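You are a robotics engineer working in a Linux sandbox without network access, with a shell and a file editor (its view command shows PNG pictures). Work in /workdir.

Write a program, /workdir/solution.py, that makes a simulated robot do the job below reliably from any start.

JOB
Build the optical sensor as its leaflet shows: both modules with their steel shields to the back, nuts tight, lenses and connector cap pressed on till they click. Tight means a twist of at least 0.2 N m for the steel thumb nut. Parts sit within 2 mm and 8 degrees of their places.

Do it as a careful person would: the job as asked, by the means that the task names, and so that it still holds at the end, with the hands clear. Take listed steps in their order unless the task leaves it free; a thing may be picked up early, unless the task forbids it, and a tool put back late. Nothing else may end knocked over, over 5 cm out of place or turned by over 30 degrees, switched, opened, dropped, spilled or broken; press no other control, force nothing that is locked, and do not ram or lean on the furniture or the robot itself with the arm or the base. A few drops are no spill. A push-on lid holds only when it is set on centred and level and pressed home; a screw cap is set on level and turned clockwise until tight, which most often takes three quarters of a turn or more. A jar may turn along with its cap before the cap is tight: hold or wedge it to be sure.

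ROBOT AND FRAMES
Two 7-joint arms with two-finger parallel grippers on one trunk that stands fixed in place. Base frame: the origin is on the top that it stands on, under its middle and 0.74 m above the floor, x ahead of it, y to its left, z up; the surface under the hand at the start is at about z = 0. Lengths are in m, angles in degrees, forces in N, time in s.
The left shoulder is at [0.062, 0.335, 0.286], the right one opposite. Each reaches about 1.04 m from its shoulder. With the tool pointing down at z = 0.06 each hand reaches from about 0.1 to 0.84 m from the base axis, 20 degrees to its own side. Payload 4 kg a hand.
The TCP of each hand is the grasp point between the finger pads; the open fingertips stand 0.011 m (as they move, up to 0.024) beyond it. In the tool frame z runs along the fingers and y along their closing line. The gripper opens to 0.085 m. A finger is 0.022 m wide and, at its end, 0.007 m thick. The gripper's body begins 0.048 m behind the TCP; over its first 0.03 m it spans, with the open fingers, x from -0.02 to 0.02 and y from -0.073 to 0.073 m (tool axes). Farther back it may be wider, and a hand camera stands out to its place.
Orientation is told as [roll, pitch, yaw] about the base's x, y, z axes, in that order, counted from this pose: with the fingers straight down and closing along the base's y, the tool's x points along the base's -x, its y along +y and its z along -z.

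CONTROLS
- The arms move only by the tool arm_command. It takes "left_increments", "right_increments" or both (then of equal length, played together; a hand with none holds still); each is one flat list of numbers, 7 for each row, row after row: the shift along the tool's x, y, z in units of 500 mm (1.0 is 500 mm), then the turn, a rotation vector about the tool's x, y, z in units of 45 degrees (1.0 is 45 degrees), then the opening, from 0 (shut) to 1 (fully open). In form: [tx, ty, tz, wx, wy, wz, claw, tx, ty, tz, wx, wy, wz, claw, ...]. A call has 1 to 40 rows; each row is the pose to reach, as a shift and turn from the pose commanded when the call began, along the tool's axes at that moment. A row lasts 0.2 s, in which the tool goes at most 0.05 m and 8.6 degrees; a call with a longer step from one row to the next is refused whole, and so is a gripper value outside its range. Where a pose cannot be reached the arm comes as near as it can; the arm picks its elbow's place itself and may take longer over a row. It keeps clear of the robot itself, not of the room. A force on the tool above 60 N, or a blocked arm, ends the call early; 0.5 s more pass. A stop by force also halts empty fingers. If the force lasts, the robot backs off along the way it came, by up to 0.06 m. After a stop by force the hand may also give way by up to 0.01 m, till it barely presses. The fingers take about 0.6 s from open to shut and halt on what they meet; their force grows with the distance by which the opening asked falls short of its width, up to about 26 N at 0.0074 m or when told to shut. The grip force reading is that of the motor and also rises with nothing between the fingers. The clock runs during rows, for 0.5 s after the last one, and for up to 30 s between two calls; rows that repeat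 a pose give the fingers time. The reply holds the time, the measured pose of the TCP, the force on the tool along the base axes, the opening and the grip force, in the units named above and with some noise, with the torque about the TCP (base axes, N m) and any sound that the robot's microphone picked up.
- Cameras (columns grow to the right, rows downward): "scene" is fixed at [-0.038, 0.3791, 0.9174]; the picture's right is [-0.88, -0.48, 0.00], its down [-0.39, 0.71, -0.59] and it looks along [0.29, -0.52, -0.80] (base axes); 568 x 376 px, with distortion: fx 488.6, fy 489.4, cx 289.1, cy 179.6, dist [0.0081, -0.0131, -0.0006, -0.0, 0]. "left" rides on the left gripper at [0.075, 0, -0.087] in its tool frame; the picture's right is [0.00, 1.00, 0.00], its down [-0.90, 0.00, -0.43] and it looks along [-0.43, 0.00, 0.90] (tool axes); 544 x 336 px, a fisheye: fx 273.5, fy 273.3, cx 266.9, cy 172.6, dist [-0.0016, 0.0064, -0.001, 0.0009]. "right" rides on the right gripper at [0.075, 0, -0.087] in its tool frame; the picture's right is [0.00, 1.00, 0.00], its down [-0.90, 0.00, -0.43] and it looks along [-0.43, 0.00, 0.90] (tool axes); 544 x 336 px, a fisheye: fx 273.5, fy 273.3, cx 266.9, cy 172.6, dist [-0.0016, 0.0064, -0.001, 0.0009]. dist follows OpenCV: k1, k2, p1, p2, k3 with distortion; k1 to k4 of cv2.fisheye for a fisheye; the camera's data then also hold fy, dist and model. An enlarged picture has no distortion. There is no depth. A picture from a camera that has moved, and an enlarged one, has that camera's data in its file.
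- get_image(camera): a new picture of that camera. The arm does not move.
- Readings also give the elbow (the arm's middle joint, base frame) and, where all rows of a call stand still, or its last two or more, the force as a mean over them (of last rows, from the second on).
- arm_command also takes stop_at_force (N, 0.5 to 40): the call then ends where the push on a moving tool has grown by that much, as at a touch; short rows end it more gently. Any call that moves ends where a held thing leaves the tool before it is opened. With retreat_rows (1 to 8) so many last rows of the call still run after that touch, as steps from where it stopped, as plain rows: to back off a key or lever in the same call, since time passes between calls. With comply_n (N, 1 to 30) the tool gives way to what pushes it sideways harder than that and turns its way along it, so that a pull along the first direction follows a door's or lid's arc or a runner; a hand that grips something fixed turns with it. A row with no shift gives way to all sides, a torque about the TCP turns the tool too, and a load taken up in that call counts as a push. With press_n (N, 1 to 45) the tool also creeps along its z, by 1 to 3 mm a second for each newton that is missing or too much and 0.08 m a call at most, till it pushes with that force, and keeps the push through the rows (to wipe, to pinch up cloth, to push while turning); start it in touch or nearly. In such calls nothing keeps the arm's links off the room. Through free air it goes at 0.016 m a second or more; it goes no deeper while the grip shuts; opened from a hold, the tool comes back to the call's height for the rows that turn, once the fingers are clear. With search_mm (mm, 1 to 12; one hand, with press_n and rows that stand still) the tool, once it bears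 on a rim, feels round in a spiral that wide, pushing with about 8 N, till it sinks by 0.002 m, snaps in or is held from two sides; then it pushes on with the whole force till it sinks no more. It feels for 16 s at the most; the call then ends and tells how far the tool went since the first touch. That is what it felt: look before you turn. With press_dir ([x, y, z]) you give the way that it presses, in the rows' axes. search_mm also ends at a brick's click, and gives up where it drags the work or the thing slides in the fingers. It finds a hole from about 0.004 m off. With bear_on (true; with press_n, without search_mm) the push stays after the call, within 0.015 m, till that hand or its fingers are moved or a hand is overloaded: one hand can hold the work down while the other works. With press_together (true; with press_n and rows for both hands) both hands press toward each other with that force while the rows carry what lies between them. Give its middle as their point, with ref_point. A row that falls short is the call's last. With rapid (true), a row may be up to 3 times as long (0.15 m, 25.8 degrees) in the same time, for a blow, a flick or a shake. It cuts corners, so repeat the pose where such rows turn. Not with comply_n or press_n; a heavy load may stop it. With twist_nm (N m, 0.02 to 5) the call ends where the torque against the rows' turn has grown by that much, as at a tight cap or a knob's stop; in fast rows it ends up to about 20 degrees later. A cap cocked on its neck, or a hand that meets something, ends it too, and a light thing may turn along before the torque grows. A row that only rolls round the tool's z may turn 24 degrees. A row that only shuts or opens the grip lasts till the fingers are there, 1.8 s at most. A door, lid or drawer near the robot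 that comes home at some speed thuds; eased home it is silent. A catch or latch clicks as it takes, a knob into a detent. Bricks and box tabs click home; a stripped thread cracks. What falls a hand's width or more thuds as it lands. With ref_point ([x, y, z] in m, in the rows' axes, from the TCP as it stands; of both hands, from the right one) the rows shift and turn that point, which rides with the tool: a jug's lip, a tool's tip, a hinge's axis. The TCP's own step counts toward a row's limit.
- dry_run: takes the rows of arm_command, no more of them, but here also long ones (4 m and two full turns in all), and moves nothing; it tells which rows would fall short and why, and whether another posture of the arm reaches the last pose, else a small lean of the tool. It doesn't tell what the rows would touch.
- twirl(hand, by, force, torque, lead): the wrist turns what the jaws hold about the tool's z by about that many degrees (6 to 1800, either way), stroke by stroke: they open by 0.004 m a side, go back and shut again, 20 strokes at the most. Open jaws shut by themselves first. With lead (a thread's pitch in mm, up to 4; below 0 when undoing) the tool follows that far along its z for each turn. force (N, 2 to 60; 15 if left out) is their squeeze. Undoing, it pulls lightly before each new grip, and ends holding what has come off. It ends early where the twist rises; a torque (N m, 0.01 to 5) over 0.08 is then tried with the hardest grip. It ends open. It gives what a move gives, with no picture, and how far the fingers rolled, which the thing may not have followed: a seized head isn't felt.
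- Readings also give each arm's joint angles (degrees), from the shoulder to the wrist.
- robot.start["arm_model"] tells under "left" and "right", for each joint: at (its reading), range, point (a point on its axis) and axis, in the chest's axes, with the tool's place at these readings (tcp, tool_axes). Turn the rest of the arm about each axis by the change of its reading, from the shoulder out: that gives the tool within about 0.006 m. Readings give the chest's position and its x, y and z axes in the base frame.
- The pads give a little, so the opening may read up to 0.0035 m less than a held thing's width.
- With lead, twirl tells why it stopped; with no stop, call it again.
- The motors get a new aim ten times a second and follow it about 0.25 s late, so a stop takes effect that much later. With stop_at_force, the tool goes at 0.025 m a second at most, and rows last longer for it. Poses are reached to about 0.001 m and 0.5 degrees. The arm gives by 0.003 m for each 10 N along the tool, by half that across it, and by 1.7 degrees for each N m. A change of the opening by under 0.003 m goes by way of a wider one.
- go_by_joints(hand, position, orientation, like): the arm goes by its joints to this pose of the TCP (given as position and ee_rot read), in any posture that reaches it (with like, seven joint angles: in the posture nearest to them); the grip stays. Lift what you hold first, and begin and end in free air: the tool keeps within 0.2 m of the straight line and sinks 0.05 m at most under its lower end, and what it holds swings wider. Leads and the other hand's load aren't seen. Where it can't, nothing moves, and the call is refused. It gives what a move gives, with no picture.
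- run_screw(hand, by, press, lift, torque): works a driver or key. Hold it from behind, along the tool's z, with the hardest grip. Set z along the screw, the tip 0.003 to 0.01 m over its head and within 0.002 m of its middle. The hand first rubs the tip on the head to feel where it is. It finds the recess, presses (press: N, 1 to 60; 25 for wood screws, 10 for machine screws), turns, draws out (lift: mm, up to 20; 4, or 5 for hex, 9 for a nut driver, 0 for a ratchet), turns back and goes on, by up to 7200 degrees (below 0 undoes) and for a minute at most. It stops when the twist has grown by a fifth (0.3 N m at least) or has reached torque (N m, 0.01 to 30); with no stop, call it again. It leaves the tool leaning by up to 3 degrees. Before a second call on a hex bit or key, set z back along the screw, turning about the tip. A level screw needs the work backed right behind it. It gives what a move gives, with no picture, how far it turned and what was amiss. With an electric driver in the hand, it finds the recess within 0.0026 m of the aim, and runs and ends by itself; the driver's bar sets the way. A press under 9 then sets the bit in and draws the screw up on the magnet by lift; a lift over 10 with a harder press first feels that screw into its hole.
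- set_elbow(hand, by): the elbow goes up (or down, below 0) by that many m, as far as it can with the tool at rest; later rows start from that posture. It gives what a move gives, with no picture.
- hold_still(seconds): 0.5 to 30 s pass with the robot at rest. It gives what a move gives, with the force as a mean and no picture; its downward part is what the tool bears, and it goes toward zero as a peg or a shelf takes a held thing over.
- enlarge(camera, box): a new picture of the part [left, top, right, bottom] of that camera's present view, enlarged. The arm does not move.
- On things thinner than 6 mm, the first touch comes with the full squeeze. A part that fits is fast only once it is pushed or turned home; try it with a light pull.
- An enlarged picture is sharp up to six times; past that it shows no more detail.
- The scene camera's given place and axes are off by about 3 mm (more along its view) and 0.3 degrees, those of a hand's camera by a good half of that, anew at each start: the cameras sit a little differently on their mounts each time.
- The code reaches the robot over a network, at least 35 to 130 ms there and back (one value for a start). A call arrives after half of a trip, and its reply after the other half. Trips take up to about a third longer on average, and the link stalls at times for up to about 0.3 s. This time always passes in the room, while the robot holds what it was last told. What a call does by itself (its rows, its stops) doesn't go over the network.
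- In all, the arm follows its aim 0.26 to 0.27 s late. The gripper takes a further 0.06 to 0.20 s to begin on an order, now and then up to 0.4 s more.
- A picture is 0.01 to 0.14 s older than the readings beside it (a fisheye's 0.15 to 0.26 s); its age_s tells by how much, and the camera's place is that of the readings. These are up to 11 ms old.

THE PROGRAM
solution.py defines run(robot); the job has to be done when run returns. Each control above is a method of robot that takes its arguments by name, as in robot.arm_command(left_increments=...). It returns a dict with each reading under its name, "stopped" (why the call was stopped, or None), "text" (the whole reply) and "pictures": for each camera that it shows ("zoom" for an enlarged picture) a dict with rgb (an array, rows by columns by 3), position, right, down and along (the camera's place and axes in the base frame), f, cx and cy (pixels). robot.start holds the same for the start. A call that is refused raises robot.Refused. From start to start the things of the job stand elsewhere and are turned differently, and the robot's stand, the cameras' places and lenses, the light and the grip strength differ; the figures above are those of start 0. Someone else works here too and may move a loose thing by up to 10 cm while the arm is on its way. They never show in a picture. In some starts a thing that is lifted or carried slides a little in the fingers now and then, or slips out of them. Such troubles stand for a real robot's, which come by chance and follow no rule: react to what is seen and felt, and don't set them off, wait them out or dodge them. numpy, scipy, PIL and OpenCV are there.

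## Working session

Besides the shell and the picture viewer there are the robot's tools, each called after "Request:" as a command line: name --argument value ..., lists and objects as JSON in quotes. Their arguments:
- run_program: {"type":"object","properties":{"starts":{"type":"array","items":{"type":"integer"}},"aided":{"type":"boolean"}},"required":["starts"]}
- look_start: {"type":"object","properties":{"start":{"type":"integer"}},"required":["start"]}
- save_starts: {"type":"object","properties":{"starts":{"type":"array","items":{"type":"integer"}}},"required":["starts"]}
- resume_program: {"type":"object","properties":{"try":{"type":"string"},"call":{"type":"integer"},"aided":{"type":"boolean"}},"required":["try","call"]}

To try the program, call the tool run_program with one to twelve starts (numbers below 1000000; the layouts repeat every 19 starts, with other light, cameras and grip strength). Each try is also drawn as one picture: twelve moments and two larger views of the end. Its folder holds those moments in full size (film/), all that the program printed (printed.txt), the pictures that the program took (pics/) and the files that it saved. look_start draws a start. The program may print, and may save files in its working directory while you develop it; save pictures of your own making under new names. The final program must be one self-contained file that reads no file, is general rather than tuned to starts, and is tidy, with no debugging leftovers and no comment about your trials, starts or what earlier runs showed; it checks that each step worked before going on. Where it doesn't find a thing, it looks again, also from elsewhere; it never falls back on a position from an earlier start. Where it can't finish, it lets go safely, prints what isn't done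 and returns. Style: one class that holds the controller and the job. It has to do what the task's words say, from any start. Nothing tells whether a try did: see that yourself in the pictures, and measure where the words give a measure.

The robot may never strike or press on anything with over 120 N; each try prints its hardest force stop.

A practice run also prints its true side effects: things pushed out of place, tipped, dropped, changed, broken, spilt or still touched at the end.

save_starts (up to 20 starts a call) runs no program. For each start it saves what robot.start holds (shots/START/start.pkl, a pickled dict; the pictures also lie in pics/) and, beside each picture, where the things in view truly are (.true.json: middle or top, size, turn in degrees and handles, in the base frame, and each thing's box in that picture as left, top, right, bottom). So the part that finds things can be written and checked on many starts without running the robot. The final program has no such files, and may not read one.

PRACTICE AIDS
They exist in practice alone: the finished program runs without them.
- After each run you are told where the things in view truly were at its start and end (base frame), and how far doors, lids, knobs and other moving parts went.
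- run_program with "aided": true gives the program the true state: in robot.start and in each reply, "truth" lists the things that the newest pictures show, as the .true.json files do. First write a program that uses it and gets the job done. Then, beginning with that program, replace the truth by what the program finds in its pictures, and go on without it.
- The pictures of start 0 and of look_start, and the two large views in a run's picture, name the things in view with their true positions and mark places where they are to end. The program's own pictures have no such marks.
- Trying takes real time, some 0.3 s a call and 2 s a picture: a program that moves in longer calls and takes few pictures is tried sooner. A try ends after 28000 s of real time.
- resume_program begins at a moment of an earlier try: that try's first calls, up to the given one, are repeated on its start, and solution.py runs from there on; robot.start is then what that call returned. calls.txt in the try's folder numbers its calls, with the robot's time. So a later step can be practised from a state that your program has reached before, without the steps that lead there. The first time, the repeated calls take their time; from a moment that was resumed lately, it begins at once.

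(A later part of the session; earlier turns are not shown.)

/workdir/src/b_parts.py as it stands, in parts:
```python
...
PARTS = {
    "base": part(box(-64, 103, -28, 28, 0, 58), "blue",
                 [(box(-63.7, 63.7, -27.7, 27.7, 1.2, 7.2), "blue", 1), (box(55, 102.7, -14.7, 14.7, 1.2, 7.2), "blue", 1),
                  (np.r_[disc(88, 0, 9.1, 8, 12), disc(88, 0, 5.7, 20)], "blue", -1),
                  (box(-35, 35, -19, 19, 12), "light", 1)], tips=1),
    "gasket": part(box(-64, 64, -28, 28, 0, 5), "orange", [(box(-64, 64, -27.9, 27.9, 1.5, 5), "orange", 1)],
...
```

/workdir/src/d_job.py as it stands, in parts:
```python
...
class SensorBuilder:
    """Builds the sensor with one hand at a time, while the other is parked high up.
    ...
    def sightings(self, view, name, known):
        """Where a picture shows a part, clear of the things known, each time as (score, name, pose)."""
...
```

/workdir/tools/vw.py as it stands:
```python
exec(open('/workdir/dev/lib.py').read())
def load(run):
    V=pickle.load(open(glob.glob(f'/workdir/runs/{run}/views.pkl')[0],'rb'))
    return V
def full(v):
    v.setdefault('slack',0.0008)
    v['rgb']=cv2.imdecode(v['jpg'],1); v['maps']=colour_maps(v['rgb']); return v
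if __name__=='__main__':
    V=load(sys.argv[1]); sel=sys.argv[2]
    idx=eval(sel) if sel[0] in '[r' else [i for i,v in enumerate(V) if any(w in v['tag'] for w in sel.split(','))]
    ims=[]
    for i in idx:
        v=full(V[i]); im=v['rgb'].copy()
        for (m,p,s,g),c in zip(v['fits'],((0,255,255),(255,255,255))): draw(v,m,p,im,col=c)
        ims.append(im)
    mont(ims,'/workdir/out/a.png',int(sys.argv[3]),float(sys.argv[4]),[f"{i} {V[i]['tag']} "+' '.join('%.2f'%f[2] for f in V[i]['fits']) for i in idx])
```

View /workdir/out/a.png

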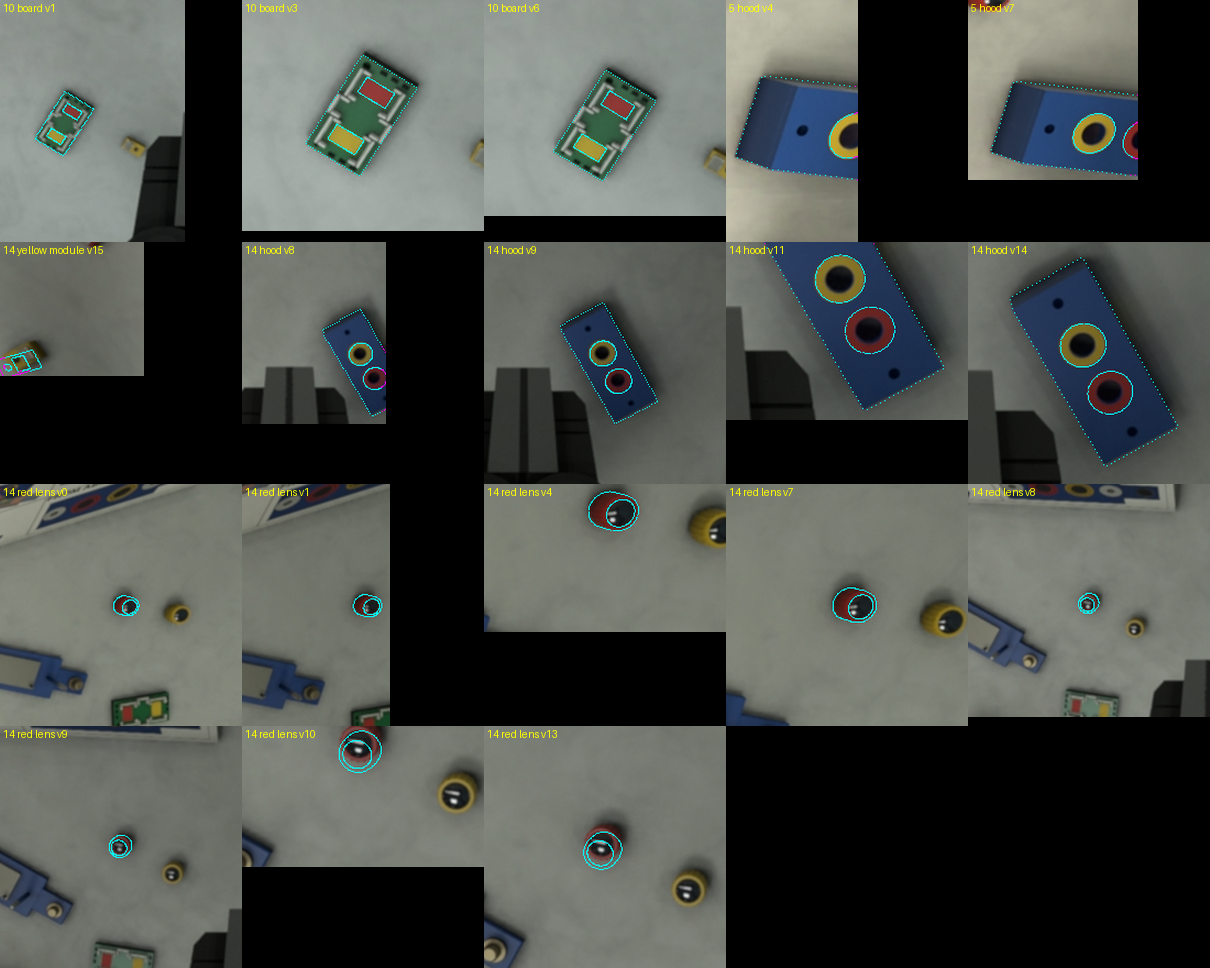

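```bash
cd /workdir && grep -n "" runs/020_start3/log.txt | sed -n '/PICK second nut/,$p' | grep -v "\. arm . *\[.*w0.0 g" | cut -c1-210 | head -40; echo; grep -B14 -A3 "has left the fingers" runs/020_start0/log.txt | cut -c1-200 | head -24; echo;  grep -B14 -A3 "has left the fingers" runs/020_start9/log.txt | cut -c1-200 | head -24; python3 - <<'E'
exec(open('/workdir/tools/vw.py').read().split("if __name__")[0])
V=load('020_start3')
print([t for t in V[-3]['truth'] if 'nut' in t['name']]); 
for v in V[141:]:
    for t in v['truth']:
        if 'nut' in t['name']: print(t['centre'],t['tilt'],end=' ')
E
```

```text
499:  912 #450 PICK second nut right tilt 15 w 0.024399999999999998 from [ 250.  -377.8    0. ]
500:  914 #451    . arm r  [396.7 -10.8 124.5] F [-0.9, 0.4, 0.4] w40.6 g0  
501:  914 #451    . aim err [-0.9  0.   0.5  0.   0.   0. ]
502:  921 #452    . go_ r  [ 255.7 -376.    96.7] F [0.1, -0.6, -1.4] w40.6 g0  
503:  922 #454 spot second nut v138 s=1.00 moved [1.8 0.7 3.7] T[-0.9 -1.4  0.  -0. ] tilt 0
504:  923 #455    . arm r  [ 257.6 -374.5   96.8] F [0.2, 0.3, -0.7] w40.6 g0  
505:  923 #455    . aim err [ 0.2 -0.4  0.2 -0.2 -0.   0.2]
506:  926 #456    . arm r {'stop_at_force': 5} [ 257.4 -374.6   48.2] F [-0.5, 0.6, 0.0] w40.6 g0  
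507:  926 #456    . aim err [-0.1 -0.4 -0.1 -0.3 -0.   0.2]
508:  929 #457    . arm r {'stop_at_force': 4} [ 257.7 -374.8   27. ] F [0.5, 0.3, -0.6] w40.6 g0  
509:  929 #457    . aim err [ 0.2 -0.1  0.  -0.2 -0.   0.2]
510:  930 #459 spot second nut v139 s=0.93 moved [ 0.2  0.1 -1.3] T[-0.6 -1.4  0.   0. ] tilt 0
511:  931 #460    . arm r  [ 257.9 -374.8   27.3] F [0.7, 0.0, 0.4] w24.9 g24  
512:  931 #460    . aim err [ 0.3 -0.1 -0.3 -0.2 -0.   0.2]
513:  932 #461    . arm r  [ 257.8 -374.5   36.7] F [0.1, 0.2, -0.4] w24.9 g25  
514:  932 #461    . aim err [ 0.5 -0.4  0.3 -0.2  0.1  0.2]
515:  934 #462    . arm r  [ 258.6 -374.6   96.4] F [0.3, 0.1, -0.4] w24.9 g25  
516:  934 #462    . aim err [ 1.3 -0.1  0.6 -0.1 -0.1  0.2]
517:  934 #462 PUT second nut [ 260. -300.    0.]
518:  936 #463    . go_ r  [ 266.2 -300.    97.1] F [-0.3, -0.9, 1.0] w25.5 g0  
519:  937 #465 grip second nut v140 s=0.32 [ 0.7 -1.5 -0.2] [0.  0.5 0. ] T[ 0.5 -3.6 69.8 -0. ] tilt 0
520:  938 #466    . arm r {'stop_at_force': 5} [ 266.3 -300.    97.2] F [0.8, -0.3, 0.2] w0.0 g18  stopped in row 1 (right hand): the held thing left the tool; the commanded pose is now the measured one
521:  938 #466 SETBACK RuntimeError('the second nut has left the fingers')
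522:  938 #466 survey ['second nut', 'base']
523:  943 #467    . go_ r  [ 429.8 -265.4  579.2] F [0.6, -0.5, -0.2] w0.0 g18  
525:  944 #468    . aim err [ 0.   0.3 -0.3 -0.1  0.2 -0.2]
526:  954 #488    . go_ l  [287.2 208.9 579.2] F [0.5, 0.2, -0.7] w0.0 g14  
528:  955 #489    . aim err [-0.1  0.1  0.   0.1  0.   0.1]
529:  957 #490    . go_ r  [ 287.3 -208.8  579.8] F [0.4, 1.0, 0.6] w0.0 g18  
531:  958 #491    . aim err [ 0.1  0.3  0.2  0.3 -0.  -0.1]
532:  969 #511    . go_ l  [429.2 265.4 579.2] F [0.0, -0.1, 0.1] w0.0 g14  
534:  970 #512    . aim err [-0.1  0.  -0.3 -0.2  0.1  0.1]
535:  972 #513    . go_ r  [ 429.6 -264.5  579.2] F [0.3, 0.4, -0.6] w0.0 g18  
537:  972 #514    . aim err [ 0.1 -0.7 -0.1 -0.2  0.  -0.2]
538:  972 #514 surveyed v141..176 lost set() []
539:  972 #514 SETBACK RuntimeError('no hand can get at the second nut')
540:  972 #514 SETBACK RuntimeError('no hand can get at the second nut')
541:  975 #515    . go_ r  [ 429.3 -264.2  579.3] F [-0.1, 0.9, 0.3] w0.0 g19  
543:  976 #516    . aim err [ 0.1 -0.7 -0.1 -0.2  0.  -0.2]
544:  976 #516 cpu 111.680116821

  296 #198    . aim err [ 0.5 -0.3 -0.   0.  -0.   0. ]
  300 #199    . arm r {'stop_at_force': 5} [107.7  60.8  42.6] F [0.3, 0.2, 0.4] w30.9 g0  
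  300 #199    . aim err [-0.3  0.  -0.2  0.  -0.1  0. ]
  302 #200    . arm r {'stop_at_force': 4} [107.4  61.4  27.5] F [-0.3, -0.5, -0.5] w30.9 g0  
  302 #200    . aim err [-0.4 -0.6 -0.1  0.  -0.   0. ]
  303 #202 spot yellow module v58 s=0.62 moved [-0.1  3.6  0.3] T[ 0.6  2.2  0.  -0.3] tilt 0
  304 #203    . arm r  [107.5  61.4  27.6] F [-0.6, -0.9, -0.1] w15.1 g26  
  304 #203    . aim err [-0.4 -0.6 -0.2  0.  -0.   0. ]
  305 #204    . arm r  [107.9  61.   37.4] F [-0.1, 0.4, -0.1] w15.1 g25  
  305 #204    . aim err [-0.  -0.1 -0.1  0.  -0.   0. ]
  306 #205    . arm r  [108.3  60.8  98. ] F [-0.2, 0.5, 0.0] w15.1 g26  
  306 #205    . aim err [ 0.2  0.1 -0.5  0.  -0.   0. ]
  306 #205 PUT yellow module [140.  60.   0.]
  308 #206    . go_ r  [146.2  63.2  97. ] F [-0.4, 0.5, 1.3] w0.0 g20  
  308 #206 SETBACK RuntimeError('the yellow module has left the fingers')
  308 #206 survey ['yellow module', 'base']
  309 #207    . go_ r  [146.   63.1  97.1] F [0.2, 0.1, 0.5] w0.0 g21  stopped (right hand): the held thing left the tool; the commanded pose is now the measured one
  309 #207 surveyed v59..58 lost {'yellow module'} []

  105 #81    . arm l  [298.9 201.5  91.1] F [-0.4, 1.4, -0.4] w72.4 g0  
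  105 #81    . aim err [ 0.2  0.2 -0.7 -0.1 -0.   0.2]
  108 #82    . arm l {'stop_at_force': 5} [299.1 201.7  41.7] F [-0.5, -0.4, -0.9] w72.4 g0  
  108 #82    . aim err [ 0.  -0.  -0.3 -0.1 -0.   0.2]
  109 #83    . arm l {'stop_at_force': 4} [298.8 201.6  30.8] F [1.1, -0.7, -0.6] w72.4 g0  
  109 #83    . aim err [ 0.1  0.3 -0.4 -0.1 -0.   0.2]
  110 #85 spot gasket v45 s=1.00 moved [-0.3 -0.1  0.1] T[-0.  -0.1  0.  -0.4] tilt 0
  112 #86    . arm l  [298.6 201.9  31.3] F [0.9, 0.8, 0.6] w55.9 g33  
  112 #86    . aim err [-0.3  0.4 -0.9 -0.   0.  -0.1]
  114 #87    . arm l  [299.1 201.6  40.5] F [0.3, 0.1, -0.5] w55.9 g33  
  114 #87    . aim err [ 0.1 -0.  -0.1 -0.1  0.  -0.1]
  115 #88    . arm l  [299.  203.5  91.4] F [0.6, 0.3, 0.7] w55.9 g33  
  115 #88    . aim err [-1.8 -0.2 -0.1  0.   0.1 -0.1]
  118 #89    . go_ l  [ 176.  -153.8   91.4] F [-1.0, 0.0, 1.0] w0.4 g25  stopped (left hand): the held thing left the tool; the commanded pose is now the measured one
  118 #89 SETBACK RuntimeError('the gasket has left the fingers')
  119 #90    . arm l  [ 177.6 -153.7   94.9] F [-0.3, 0.3, -0.2] w0.4 g24  
  119 #90    . aim err [-0.2 -1.6  0.1 -0.  -0.  -0.1]
  120 #91    . arm l  [ 177.6 -153.8   95.1] F [0.0, 0.0, -0.7] w0.4 g24  
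[{'name': 'steel thumb nut', 'centre': [0.397, -0.012, 0.05], 'size': [0.025, 0.024, 0.015], 'yaw': 38.0, 'tilt': 0, 'foot_top_z': [0.043, 0.058]}, {'name': 'steel thumb nut', 'centre': [0.26, -0.295, 0.008], 'size': [0.025, 0.024, 0.015], 'yaw': -23.0, 'tilt': 0, 'foot_top_z': [0.0, 0.015]}]
[0.397, -0.012, 0.05] 0 [0.26, -0.295, 0.008] 0 [0.397, -0.012, 0.05] 0 [0.26, -0.295, 0.008] 0 [0.397, -0.012, 0.05] 0 [0.26, -0.295, 0.008] 0 [0.397, -0.012, 0.05] 0 [0.26, -0.295, 0.008] 0 [0.397, -0.012, 0.05] 0 [0.26, -0.295, 0.008] 0 [0.397, -0.012, 0.05] 0 [0.26, -0.295, 0.008] 0 [0.397, -0.012, 0.05] 0 [0.26, -0.295, 0.008] 0 [0.397, -0.012, 0.05] 0 [0.26, -0.295, 0.008] 0 [0.397, -0.012, 0.05] 0 [0.26, -0.295, 0.008] 0 [0.397, -0.012, 0.05] 0 [0.26, -0.295, 0.008] 0 [0.397, -0.012, 0.05] 0 [0.26, -0.295, 0.008] 0 [0.397, -0.012, 0.05] 0 [0.26, -0.295, 0.008] 0 [0.397, -0.012, 0.05] 0 [0.26, -0.295, 0.008] 0 [0.397, -0.012, 0.05] 0 [0.26, -0.295, 0.008] 0 [0.397, -0.012, 0.05] 0 [0.26, -0.295, 0.008] 0 [0.397, -0.012, 0.05] 0 [0.26, -0.295, 0.008] 0 [0.397, -0.012, 0.05] 0 [0.26, -0.295, 0.008] 0 [0.397, -0.012, 0.05] 0 [0.26, -0.295, 0.008] 0 [0.397, -0.012, 0.05] 0 [0.26, -0.295, 0.008] 0 [0.397, -0.012, 0.05] 0 [0.26, -0.295, 0.008] 0 [0.397, -0.012, 0.05] 0 [0.26, -0.295, 0.008] 0 [0.397, -0.012, 0.05] 0 [0.26, -0.295, 0.008] 0 [0.397, -0.012, 0.05] 0 [0.26, -0.295, 0.008] 0 [0.397, -0.012, 0.05] 0 [0.26, -0.295, 0.008] 0 [0.397, -0.012, 0.05] 0 [0.26, -0.295, 0.008] 0 [0.397, -0.012, 0.05] 0 [0.26, -0.295, 0.008] 0 [0.397, -0.012, 0.05] 0 [0.26, -0.295, 0.008] 0 [0.397, -0.012, 0.05] 0 [0.26, -0.295, 0.008] 0 [0.397, -0.012, 0.05] 0 [0.26, -0.295, 0.008] 0 [0.397, -0.012, 0.05] 0 [0.26, -0.295, 0.008] 0 [0.397, -0.012, 0.05] 0 [0.26, -0.295, 0.008] 0 [0.397, -0.012, 0.05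] 0 [0.26, -0.295, 0.008] 0 [0.397, -0.012, 0.05] 0 [0.26, -0.295, 0.008] 0 [0.397, -0.012, 0.05] 0 [0.26, -0.295, 0.008] 0 [0.397, -0.012, 0.05] 0 [0.26, -0.295, 0.008] 0 [0.397, -0.012, 0.05] 0 [0.26, -0.295, 0.008] 0 
```

```bash
cd /workdir && cat > dev/t7.py <<'E'
exec(open('/workdir/tools/vw.py').read().split("if __name__")[0])
class R: pass
V=load('020_start3'); r=R(); r.start=pickle.load(open(f'/workdir/shots/3/start.pkl','rb')); b=SensorBuilder(r)
b.built=list(PARTS)[:8]
for i in range(141,len(V)):
    v=full(V[i]); 
    for n in ('base','second nut'):
        for s,_,p in b.sightings(v,n,{}): print(i,n,'%.2f'%s,p[:3,3])
E
python3 dev/t7.py | head -60
```

```text
141 second nut 0.79 [0.29 0.01 0.  ]
141 second nut 0.91 [ 0.26 -0.3  -0.  ]
141 second nut 0.63 [ 0.35  0.15 -0.  ]
141 second nut 0.98 [ 0.39 -0.03  0.  ]
141 second nut 0.70 [ 0.4  -0.06  0.  ]
141 second nut 0.71 [ 0.53  0.11 -0.  ]
141 second nut 0.80 [ 0.54 -0.09 -0.  ]
141 second nut 0.64 [ 0.57  0.04 -0.  ]
141 second nut 0.73 [ 0.57 -0.24 -0.  ]
141 second nut 0.68 [ 0.6  -0.13 -0.  ]
141 second nut 0.73 [ 0.6  -0.14  0.  ]
141 second nut 0.78 [ 0.6  -0.19  0.  ]
141 second nut 0.68 [ 0.65 -0.25 -0.  ]
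142 second nut 0.87 [-0.01  0.    0.  ]
142 second nut 0.79 [ 0.01  0.   -0.  ]
142 second nut 0.99 [ 0.39 -0.03  0.  ]
142 second nut 0.70 [ 0.4  -0.06  0.  ]
142 second nut 0.73 [ 0.54 -0.05 -0.  ]
143 second nut 0.67 [ 0.27 -0.31  0.  ]
143 second nut 0.82 [ 0.29 -0.41  0.  ]
143 second nut 0.71 [ 0.29  0.02 -0.  ]
143 second nut 0.71 [ 0.3   0.13 -0.  ]
143 second nut 0.71 [ 0.34  0.14 -0.  ]
143 second nut 1.00 [0.39 0.   0.  ]
143 second nut 0.76 [ 0.4  -0.03  0.  ]
143 second nut 0.70 [ 0.41 -0.07  0.  ]
143 second nut 0.65 [ 0.4  -0.01  0.  ]
143 second nut 0.80 [0.54 0.04 0.  ]
143 second nut 0.71 [ 0.58 -0.07 -0.  ]
143 second nut 0.77 [0.56 0.27 0.  ]
143 second nut 0.66 [ 0.68  0.15 -0.  ]
144 second nut 0.80 [-0.01 -0.    0.  ]
144 second nut 0.73 [ 0.01 -0.01  0.  ]
144 second nut 0.79 [ 0.29 -0.41  0.  ]
144 second nut 0.75 [ 0.29  0.02 -0.  ]
144 second nut 1.00 [0.39 0.   0.  ]
144 second nut 0.72 [ 0.4  -0.03  0.  ]
146 second nut 0.78 [-0.01  0.    0.  ]
147 second nut 0.77 [-0.01  0.   -0.  ]
147 second nut 0.91 [ 0.26 -0.3  -0.  ]
149 second nut 0.96 [ 0.39 -0.03  0.  ]
149 second nut 0.64 [ 0.54 -0.08 -0.  ]
149 second nut 0.72 [0.58 0.06 0.  ]
150 second nut 0.83 [ 0.26 -0.3  -0.  ]
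150 second nut 0.99 [ 0.39 -0.03  0.  ]
150 second nut 0.71 [ 0.41 -0.1   0.  ]
150 second nut 0.79 [ 0.42 -0.15 -0.  ]
150 second nut 0.67 [ 0.54 -0.03  0.  ]
150 second nut 0.73 [ 0.54 -0.05 -0.  ]
150 second nut 0.77 [ 0.54 -0.07 -0.  ]
150 second nut 0.67 [ 0.54 -0.09 -0.  ]
150 second nut 0.64 [ 0.6  -0.14  0.  ]
151 second nut 0.90 [ 0.26 -0.3  -0.  ]
152 second nut 0.70 [ 0.29 -0.4  -0.  ]
153 second nut 0.72 [-0.06  0.03 -0.  ]
153 second nut 0.69 [-0.01 -0.01  0.  ]
153 second nut 0.70 [ 0.01 -0.01  0.  ]
154 second nut 0.77 [-0.07  0.03 -0.  ]
154 second nut 0.69 [-0.01 -0.01  0.  ]
154 second nut 0.63 [ 0.01 -0.01 -0.  ]
```

```bash
cd /workdir && for s in 0 1 3 4 5 8 10 11; do echo "== $s"; grep -h -E "twi |lowered .* nut|grip .* nut" runs/020_start$s/log.txt | sed -E 's/F \[[^]]*\]//; s/ +/ /g' | cut -c1-330; done | cut -c1-260 | head -90
```

```text
== 0
 544 #378 grip first nut v110 s=0.99 [ 0.1 0.4 -0.2] [-0. 0.5 -0. ] T[0.4 0.5 0.7 0. ] tilt 0
 548 #381 lowered first nut: off [ 0.4 0.4 -6.3 -0.1 0.1 -0.4]
 610 #382 . twi l {'by': 900, 'torque': 0.3} [ 424.5 -124.5 74.7] w37.1 g0 880.0 [29.8, 58.4, -46.4, 73.3, 43.4, 65.5, 156.9]
 682 #383 . twi l {'by': 900, 'torque': 0.3} [ 425.1 -124.9 73.3] w37.1 g0 900.0 [28.3, 59.5, -49.0, 73.3, 45.0, 65.9, 156.4]
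 746 #384 . twi l {'by': 900, 'torque': 0.3} [ 425. -124.5 72. ] w36.3 g0 453.0 [42.8, 50.8, -16.3, 74.7, 15.5, 55.8, 28.9]
 758 #385 . twi l {'by': 900, 'torque': 0.23} [ 425. -124.4 72. ] w37.2 g0 the twist at the wrist rose to the torque asked for 1.0 [42.1, 51.1, -18.0, 74.5, 17.3, 56.3, 34.9]
 790 #405 grip second nut v114 s=0.96 [ 0.1 0.8 -0. ] [-0. -0.1 0. ] T[ 1. -0.1 -0.1 0. ] tilt 1
 828 #432 grip second nut v120 s=1.00 [ 0.3 0.3 -0. ] [-0. 0.1 0. ] T[1.1 0.7 0. 0. ] tilt 1
 832 #435 lowered second nut: off [ 0.7 0.6 -6.5 -0. -0.3 0. ]
 895 #436 . twi l {'by': 900, 'torque': 0.3} [ 348.2 -195.1 74.2] w37.8 g0 890.0 [41.2, 60.3, -46.3, 68.7, 43.6, 67.9, 159.3]
 967 #437 . twi l {'by': 900, 'torque': 0.3} [ 349.3 -194.8 72.2] w37.0 g0 900.0 [40.0, 61.0, -48.3, 69.1, 45.1, 67.9, 159.0]
 1031 #438 . twi l {'by': 900, 'torque': 0.3} [ 348.4 -195.6 70.8] w35.8 g0 the twist at the wrist rose to the torque asked for 474.0 [54.7, 52.3, -13.1, 70.7, 12.3, 57.3, 14.8]
== 1
 596 #379 grip first nut v124 s=0.98 [0.2 0.6 0.2] [-0. 0.2 -0. ] T[-0.6 -0.3 -0.7 0. ] tilt 0
 602 #383 lowered first nut: off [ 0.5 0.7 -5.9 -0. 0. -0.3]
 664 #384 . twi l {'by': 900, 'torque': 0.3} [286.4 8.6 74.8] w37.7 g0 840.0 [15.2, 49.6, -62.5, 113.8, 56.4, 54.1, 162.1]
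 737 #385 . twi l {'by': 900, 'torque': 0.3} [286.3 9.1 71.5] w37.7 g0 900.0 [14.7, 51.7, -65.0, 113.9, 59.3, 56.5, 159.7]
 799 #386 . twi l {'by': 900, 'torque': 0.3} [285.7 9.4 70.5] w37.8 g0 the twist at the wrist rose to the torque asked for 423.0 [41.6, 33.3, -18.5, 115.1, 18.6, 34.2, 7.0]
 825 #411 grip second nut v130 s=1.00 [-0.2 0.2 0.3] [-0. 0.5 0. ] T[-0.1 -0.1 -0.6 0. ] tilt 0
 831 #415 lowered second nut: off [ 0.9 0.8 -6.2 0.2 -0.1 0. ]
 894 #416 . twi l {'by': 900, 'torque': 0.3} [198. -45.8 74.5] w37.0 g0 900.0 [31.5, 50.1, -62.1, 112.0, 56.2, 55.7, 146.9]
 967 #417 . twi l {'by': 900, 'torque': 0.3} [198.1 -46. 72.5] w35.9 g0 900.0 [31.1, 51.3, -63.2, 112.0, 57.5, 56.7, 145.8]
 1008 #418 . twi l {'by': 900, 'torque': 0.3} [198.5 -45.8 71.3] w37.2 g0 the twist at the wrist rose to the torque asked for 341.0 [35.1, 45.9, -54.1, 112.3, 50.7, 49.8, 109.4]
== 3
 695 #438 grip first nut v136 s=0.97 [-0.2 1. -0.2] [-0. -0.2 -0. ] T[ 0.9 -0.1 0.4 0. ] tilt 0
 700 #441 lowered first nut: off [-0.5 -0.6 -6.1 0.1 -0.2 0. ]
 762 #442 . twi r {'by': 900, 'torque': 0.3} [396.8 -11.7 76.4] w36.2 g0 840.0 [72.9, 44.5, 47.4, 102.2, -40.8, 52.2, -175.8]
 834 #443 . twi r {'by': 900, 'torque': 0.3} [396.9 -11.8 74. ] w37.4 g0 900.0 [72.2, 44.4, 46.8, 102.7, -41.7, 51.6, -174.8]
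 896 #444 . twi r {'by': 900, 'torque': 0.3} [397.1 -12.2 73.6] w36.1 g0 479.0 [56.4, 38.3, 21.0, 102.3, -20.7, 42.9, -95.0]
 908 #445 . twi r {'by': 900, 'torque': 0.23} [397. -11.7 73.5] w36.4 g0 the twist at the wrist rose to the torque asked for 1.0 [56.7, 38.4, 21.7, 102.4, -21.6, 42.9, -97.2]
 937 #465 grip second nut v140 s=0.32 [ 0.7 -1.5 -0.2] [0. 0.5 0. ] T[ 0.5 -3.6 69.8 -0. ] tilt 0
== 4
 376 #258 grip first nut v72 s=1.00 [0.3 1.2 0.5] [-0. 0.5 0. ] T[-0.2 0.9 -0.8 -0. ] tilt 0
 429 #306 grip first nut v96 s=0.95 [-0.3 0.6 0. ] [-0. 0.3 -0. ] T[ 0.9 -0.4 -0.2 -0. ] tilt 1
 436 #310 lowered first nut: off [-0.2 0.7 -5.7 -0.3 0.2 0. ]
 496 #311 . twi l {'by': 900, 'torque': 0.3} [ 463.3 -239.5 74.7] w37.6 g0 820.0 [48.8, 69.6, -24.9, 32.9, 23.8, 80.2, 159.1]
 555 #312 . twi l {'by': 900, 'torque': 0.3} [ 463.5 -239.8 72.3] w37.3 g0 720.0 [48.1, 69.5, -26.9, 34.3, 25.6, 79.0, 158.1]
 622 #313 . twi l {'by': 900, 'torque': 0.3} [ 462.7 -240.2 70.2] w36.9 g0 the twist at the wrist rose to the torque asked for 676.0 [51.3, 68.2, -13.4, 34.5, 12.8, 77.7, 65.0]
 659 #340 grip second nut v102 s=0.96 [-0.1 0.7 -0.1] [-0. -0.1 -0. ] T[-0.3 0.7 0.5 0. ] tilt 1
 663 #343 lowered second nut: off [ 0.7 0.6 -6.3 -0. 0.1 -0.2]
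 725 #344 . twi r {'by': 900, 'torque': 0.3} [ 413.9 -148.5 74.5] w36.7 g0 850.0 [62.2, 41.1, 53.1, 114.8, -45.3, 48.3, -173.1]
 797 #345 . twi r {'by': 900, 'torque': 0.3} [ 413.3 -148.5 73. ] w35.9 g0 900.0 [62.2, 41.0, 53.3, 115.7, -46.7, 47.6, -171.4]
 858 #346 . twi r {'by': 900, 'torque': 0.3} [ 413.7 -148.2 71.2] w36.8 g0 the twist at the wrist rose to the torque asked for 431.0 [23.9, 32.4, -3.4, 113.7, 1.9, 34.4, -10.0]
== 5
 461 #284 grip first nut v77 s=0.92 [-0.2 0.6 -0.2] [-0. -0.7 0. ] T[ 0.6 0.2 -0.1 0. ] tilt 1
 466 #287 lowered first nut: off [ 0. -0.6 -6.6 0.2 0. 0. ]
 526 #288 . twi l {'by': 900, 'torque': 0.3} [ 490.3 -193.8 75.5] w37.6 g0 810.0 [41.9, 66.2, -28.6, 42.3, 26.6, 75.9, 152.4]
 598 #289 . twi l {'by': 900, 'torque': 0.3} [ 490.5 -193.8 74.5] w37.6 g0 900.0 [41.8, 66.8, -30.6, 41.9, 29.2, 76.6, 151.2]
 650 #290 . twi l {'by': 900, 'torque': 0.3} [ 490.8 -193.5 73.5] w37.6 g0 the twist at the wrist rose to the torque asked for 485.0 [47.0, 64.0, -12.0, 43.3, 12.0, 73.3, 46.5]
 686 #317 grip second nut v83 s=1.00 [ 0. 1.1 -0.2] [-0. -0.2 -0. ] T[-1.1 1.4 0.4 -0. ] tilt 1
 691 #320 lowered second nut: off [ 0.3 0.1 -6.5 -0.3 -0.1 0.1]
 754 #321 . twi r {'by': 900, 'torque': 0.3} [ 386.7 -188.3 74. ] w35.7 g0 900.0 [61.7, 37.5, 54.2, 123.1, -45.5, 42.6, -159.6]
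 826 #322 . twi r {'by': 900, 'torque': 0.3} [ 386.6 -187.7 71.4] w36.9 g0 900.0 [62.8, 38.9, 56.4, 123.3, -48.1, 43.8, -157.0]
 865 #323 . twi r {'by': 900, 'torque': 0.3} [ 387.1 -187.3 70.4] w36.3 g0 the twist at the wrist rose to the torque asked for 341.0 [56.4, 35.0, 45.6, 122.6, -39.6, 38.7, -126.7]
== 8
 432 #305 grip first nut v96 s=0.97 [-0.4 1. 0.3] [-0. 0.6 -0. ] T[-1.4 -0.2 0.3 0. ] tilt 1
 437 #308 lowered first nut: off [ 0.8 -0.5 -6.2 0.1 -0.2 -0.3]
 498 #309 . twi l {'by': 900, 'torque': 0.3} [ 348.8 -180.1 75.7] w36.7 g0 830.0 [38.5, 59.4, -48.0, 72.0, 44.2, 66.8, 164.3]
 557 #310 . twi l {'by': 900, 'torque': 0.3} [ 349.2 -178.8 74.5] w36.7 g0 720.0 [37.2, 60.8, -50.8, 71.6, 46.0, 68.2, 164.1]
 624 #311 . twi l {'by': 900, 'torque': 0.3} [ 349.6 -179.4 73.3] w36.7 g0 the twist at the wrist rose to the torque asked for 650.0 [47.2, 53.6, -26.2, 71.8, 23.6, 60.2, 62.3]
 659 #338 grip second nut v102 s=0.98 [ 0.4 -0.6 -0.3] [ 0. -0.7 -0. ] T[ 0.6 -0.4 0.5 -0. ] tilt 1
 666 #342 lowered second nut: off [-1.6 -0.3 -6.6 0.2 0.1 0. ]
 727 #343 . twi r {'by': 900, 'torque': 0.3} [ 445.3 -217.5 75.6] w36.7 g0 840.0 [53.4, 42.8, 56.4, 114.3, -47.2, 50.2, -174.4]
 800 #344 . twi r {'by': 900, 'torque': 0.3} [ 445.7 -217.6 73.3] w36.0 g0 900.0 [53.0, 42.9, 56.5, 114.8, -48.7, 50.0, -172.7]
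 853 #345 . twi r {'by': 900, 'torque': 0.3} [ 446.5 -217.4 72.4] w36.0 g0 the twist at the wrist rose to the torque asked for 445.0 [31.8, 33.7, 23.2, 113.5, -22.4, 37.7, -72.2]
== 10
 572 #393 grip first nut v123 s=0.93 [ 0.6 0.6 -0.7] [-0. -0.2 0. ] T[0.8 0.5 0.7 0. ] tilt 1
 577 #396 lowered first nut: off [ 0.4 0.8 -6.8 0.3 0.1 -0.3]
 638 #397 . twi l {'by': 900, 'torque': 0.3} [410.3 103.2 74.5] w37.7 g0 850.0 [-4.0, 49.6, -59.0, 109.0, 53.1, 54.2, 163.9]
 710 #398 . twi l {'by': 900, 'torque': 0.3} [410.1 102.9 72.7] w37.7 g0 900.0 [-4.2, 50.8, -60.7, 109.3, 55.7, 55.7, 161.3]
 761 #399 . twi l {'by': 900, 'torque': 0.3} [410.4 103. 71.3] w36.8 g0 the twist at the wrist rose to the torque asked for 424.0 [16.4, 36.5, -23.9, 109.7, 23.2, 38.7, 39.1]
 789 #424 grip second nut v129 s=0.97 [-0.1 0.2 -0.5] [ 0. -0.3 -0. ] T[-0.4 -0.2 0.2 0. ] tilt 0
 794 #427 lowered second nut: off [ 0.6 -0.2 -6.5 -0.1 0.3 -0.1]
 856 #428 . twi l {'by': 900, 'torque': 0.3} [326.4 42.3 74.4] w36.8 g0 870.0 [6.7, 50.1, -63.5, 114.1, 56.9, 54.2, 165.0]
 928 #429 . twi l {'by': 900, 'torque': 0.3} [325.5 43.4 71.7] w35.9 g0 900.0 [6.0, 52.5, -65.9, 113.5, 58.4, 57.0, 163.7]
 978 #430 . twi l {'by': 900, 'torque': 0.3} [325.3 42.8 70.2] w36.6 g0 the twist at the wrist rose to the torque asked for 398.0 [33.5, 33.1, -17.8, 115.4, 15.9, 33.3, 10.8]
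== 11
 426 #295 grip first nut v92 s=1.00 [ 0.5 0.1 -0.4] [-0. -0.1 -0. ] T[-0.3 -0.2 1. -0. ] tilt 0
 431 #298 lowered first nut: off [-0.5 0.4 -6.8 -0. 0.4 0.1]
 494 #299 . twi r {'by': 900, 'torque': 0.3} [ 361.9 -160.7 74.7] w36.9 g0 900.0 [68.2, 36.6, 54.7, 124.9, -45.7, 41.8, -164.4]
 566 #300 . twi r {'by': 900, 'torque': 0.3} [ 361.6 -160.8 71.9] w36.9 g0 900.0 [67.6, 37.6, 55.1, 124.4, -46.8, 43.1, -163.1]
 622 #301 . twi r {'by': 900, 'torque': 0.3} [ 361.5 -159.5 71.1] w36.5 g0 the twist at the wrist rose to the torque asked for 370.0 [37.7, 28.1, 10.6, 124.0, -9.4, 28.8, -42.8]
 652 #326 grip second nut v98 s=0.97 [-0.2 0.5 -0.3] [-0. 0. 0.] T[-0.7 0.3 0.1 -0. ] tilt 1
 656 #329 lowered second nut: off [ 0.5 0.1 -6.7 -0. 0.1 0.1]
 718 #330 . twi r {'by': 900, 'torque': 0.3} [ 466. -164. 75.] w37.1 g0 850.0 [55.9, 43.8, 52.0, 108.2, -44.7, 50.2, -173.8]
 790 #331 . twi r {'by': 900, 'torque': 0.3} [ 465.9 -165. 73.6] w35.8 g0 900.0 [57.3, 44.9, 54.1, 108.4, -46.2, 50.8, -172.7]
 843 #332 . twi r {'by': 900, 'torque': 0.3} [ 465.5 -164.6 71.8] w36.6 g0 the twist at the wrist rose to the torque asked for 445.0 [36.7, 36.3, 20.7, 107.2, -18.0, 39.6, -71.2]
```

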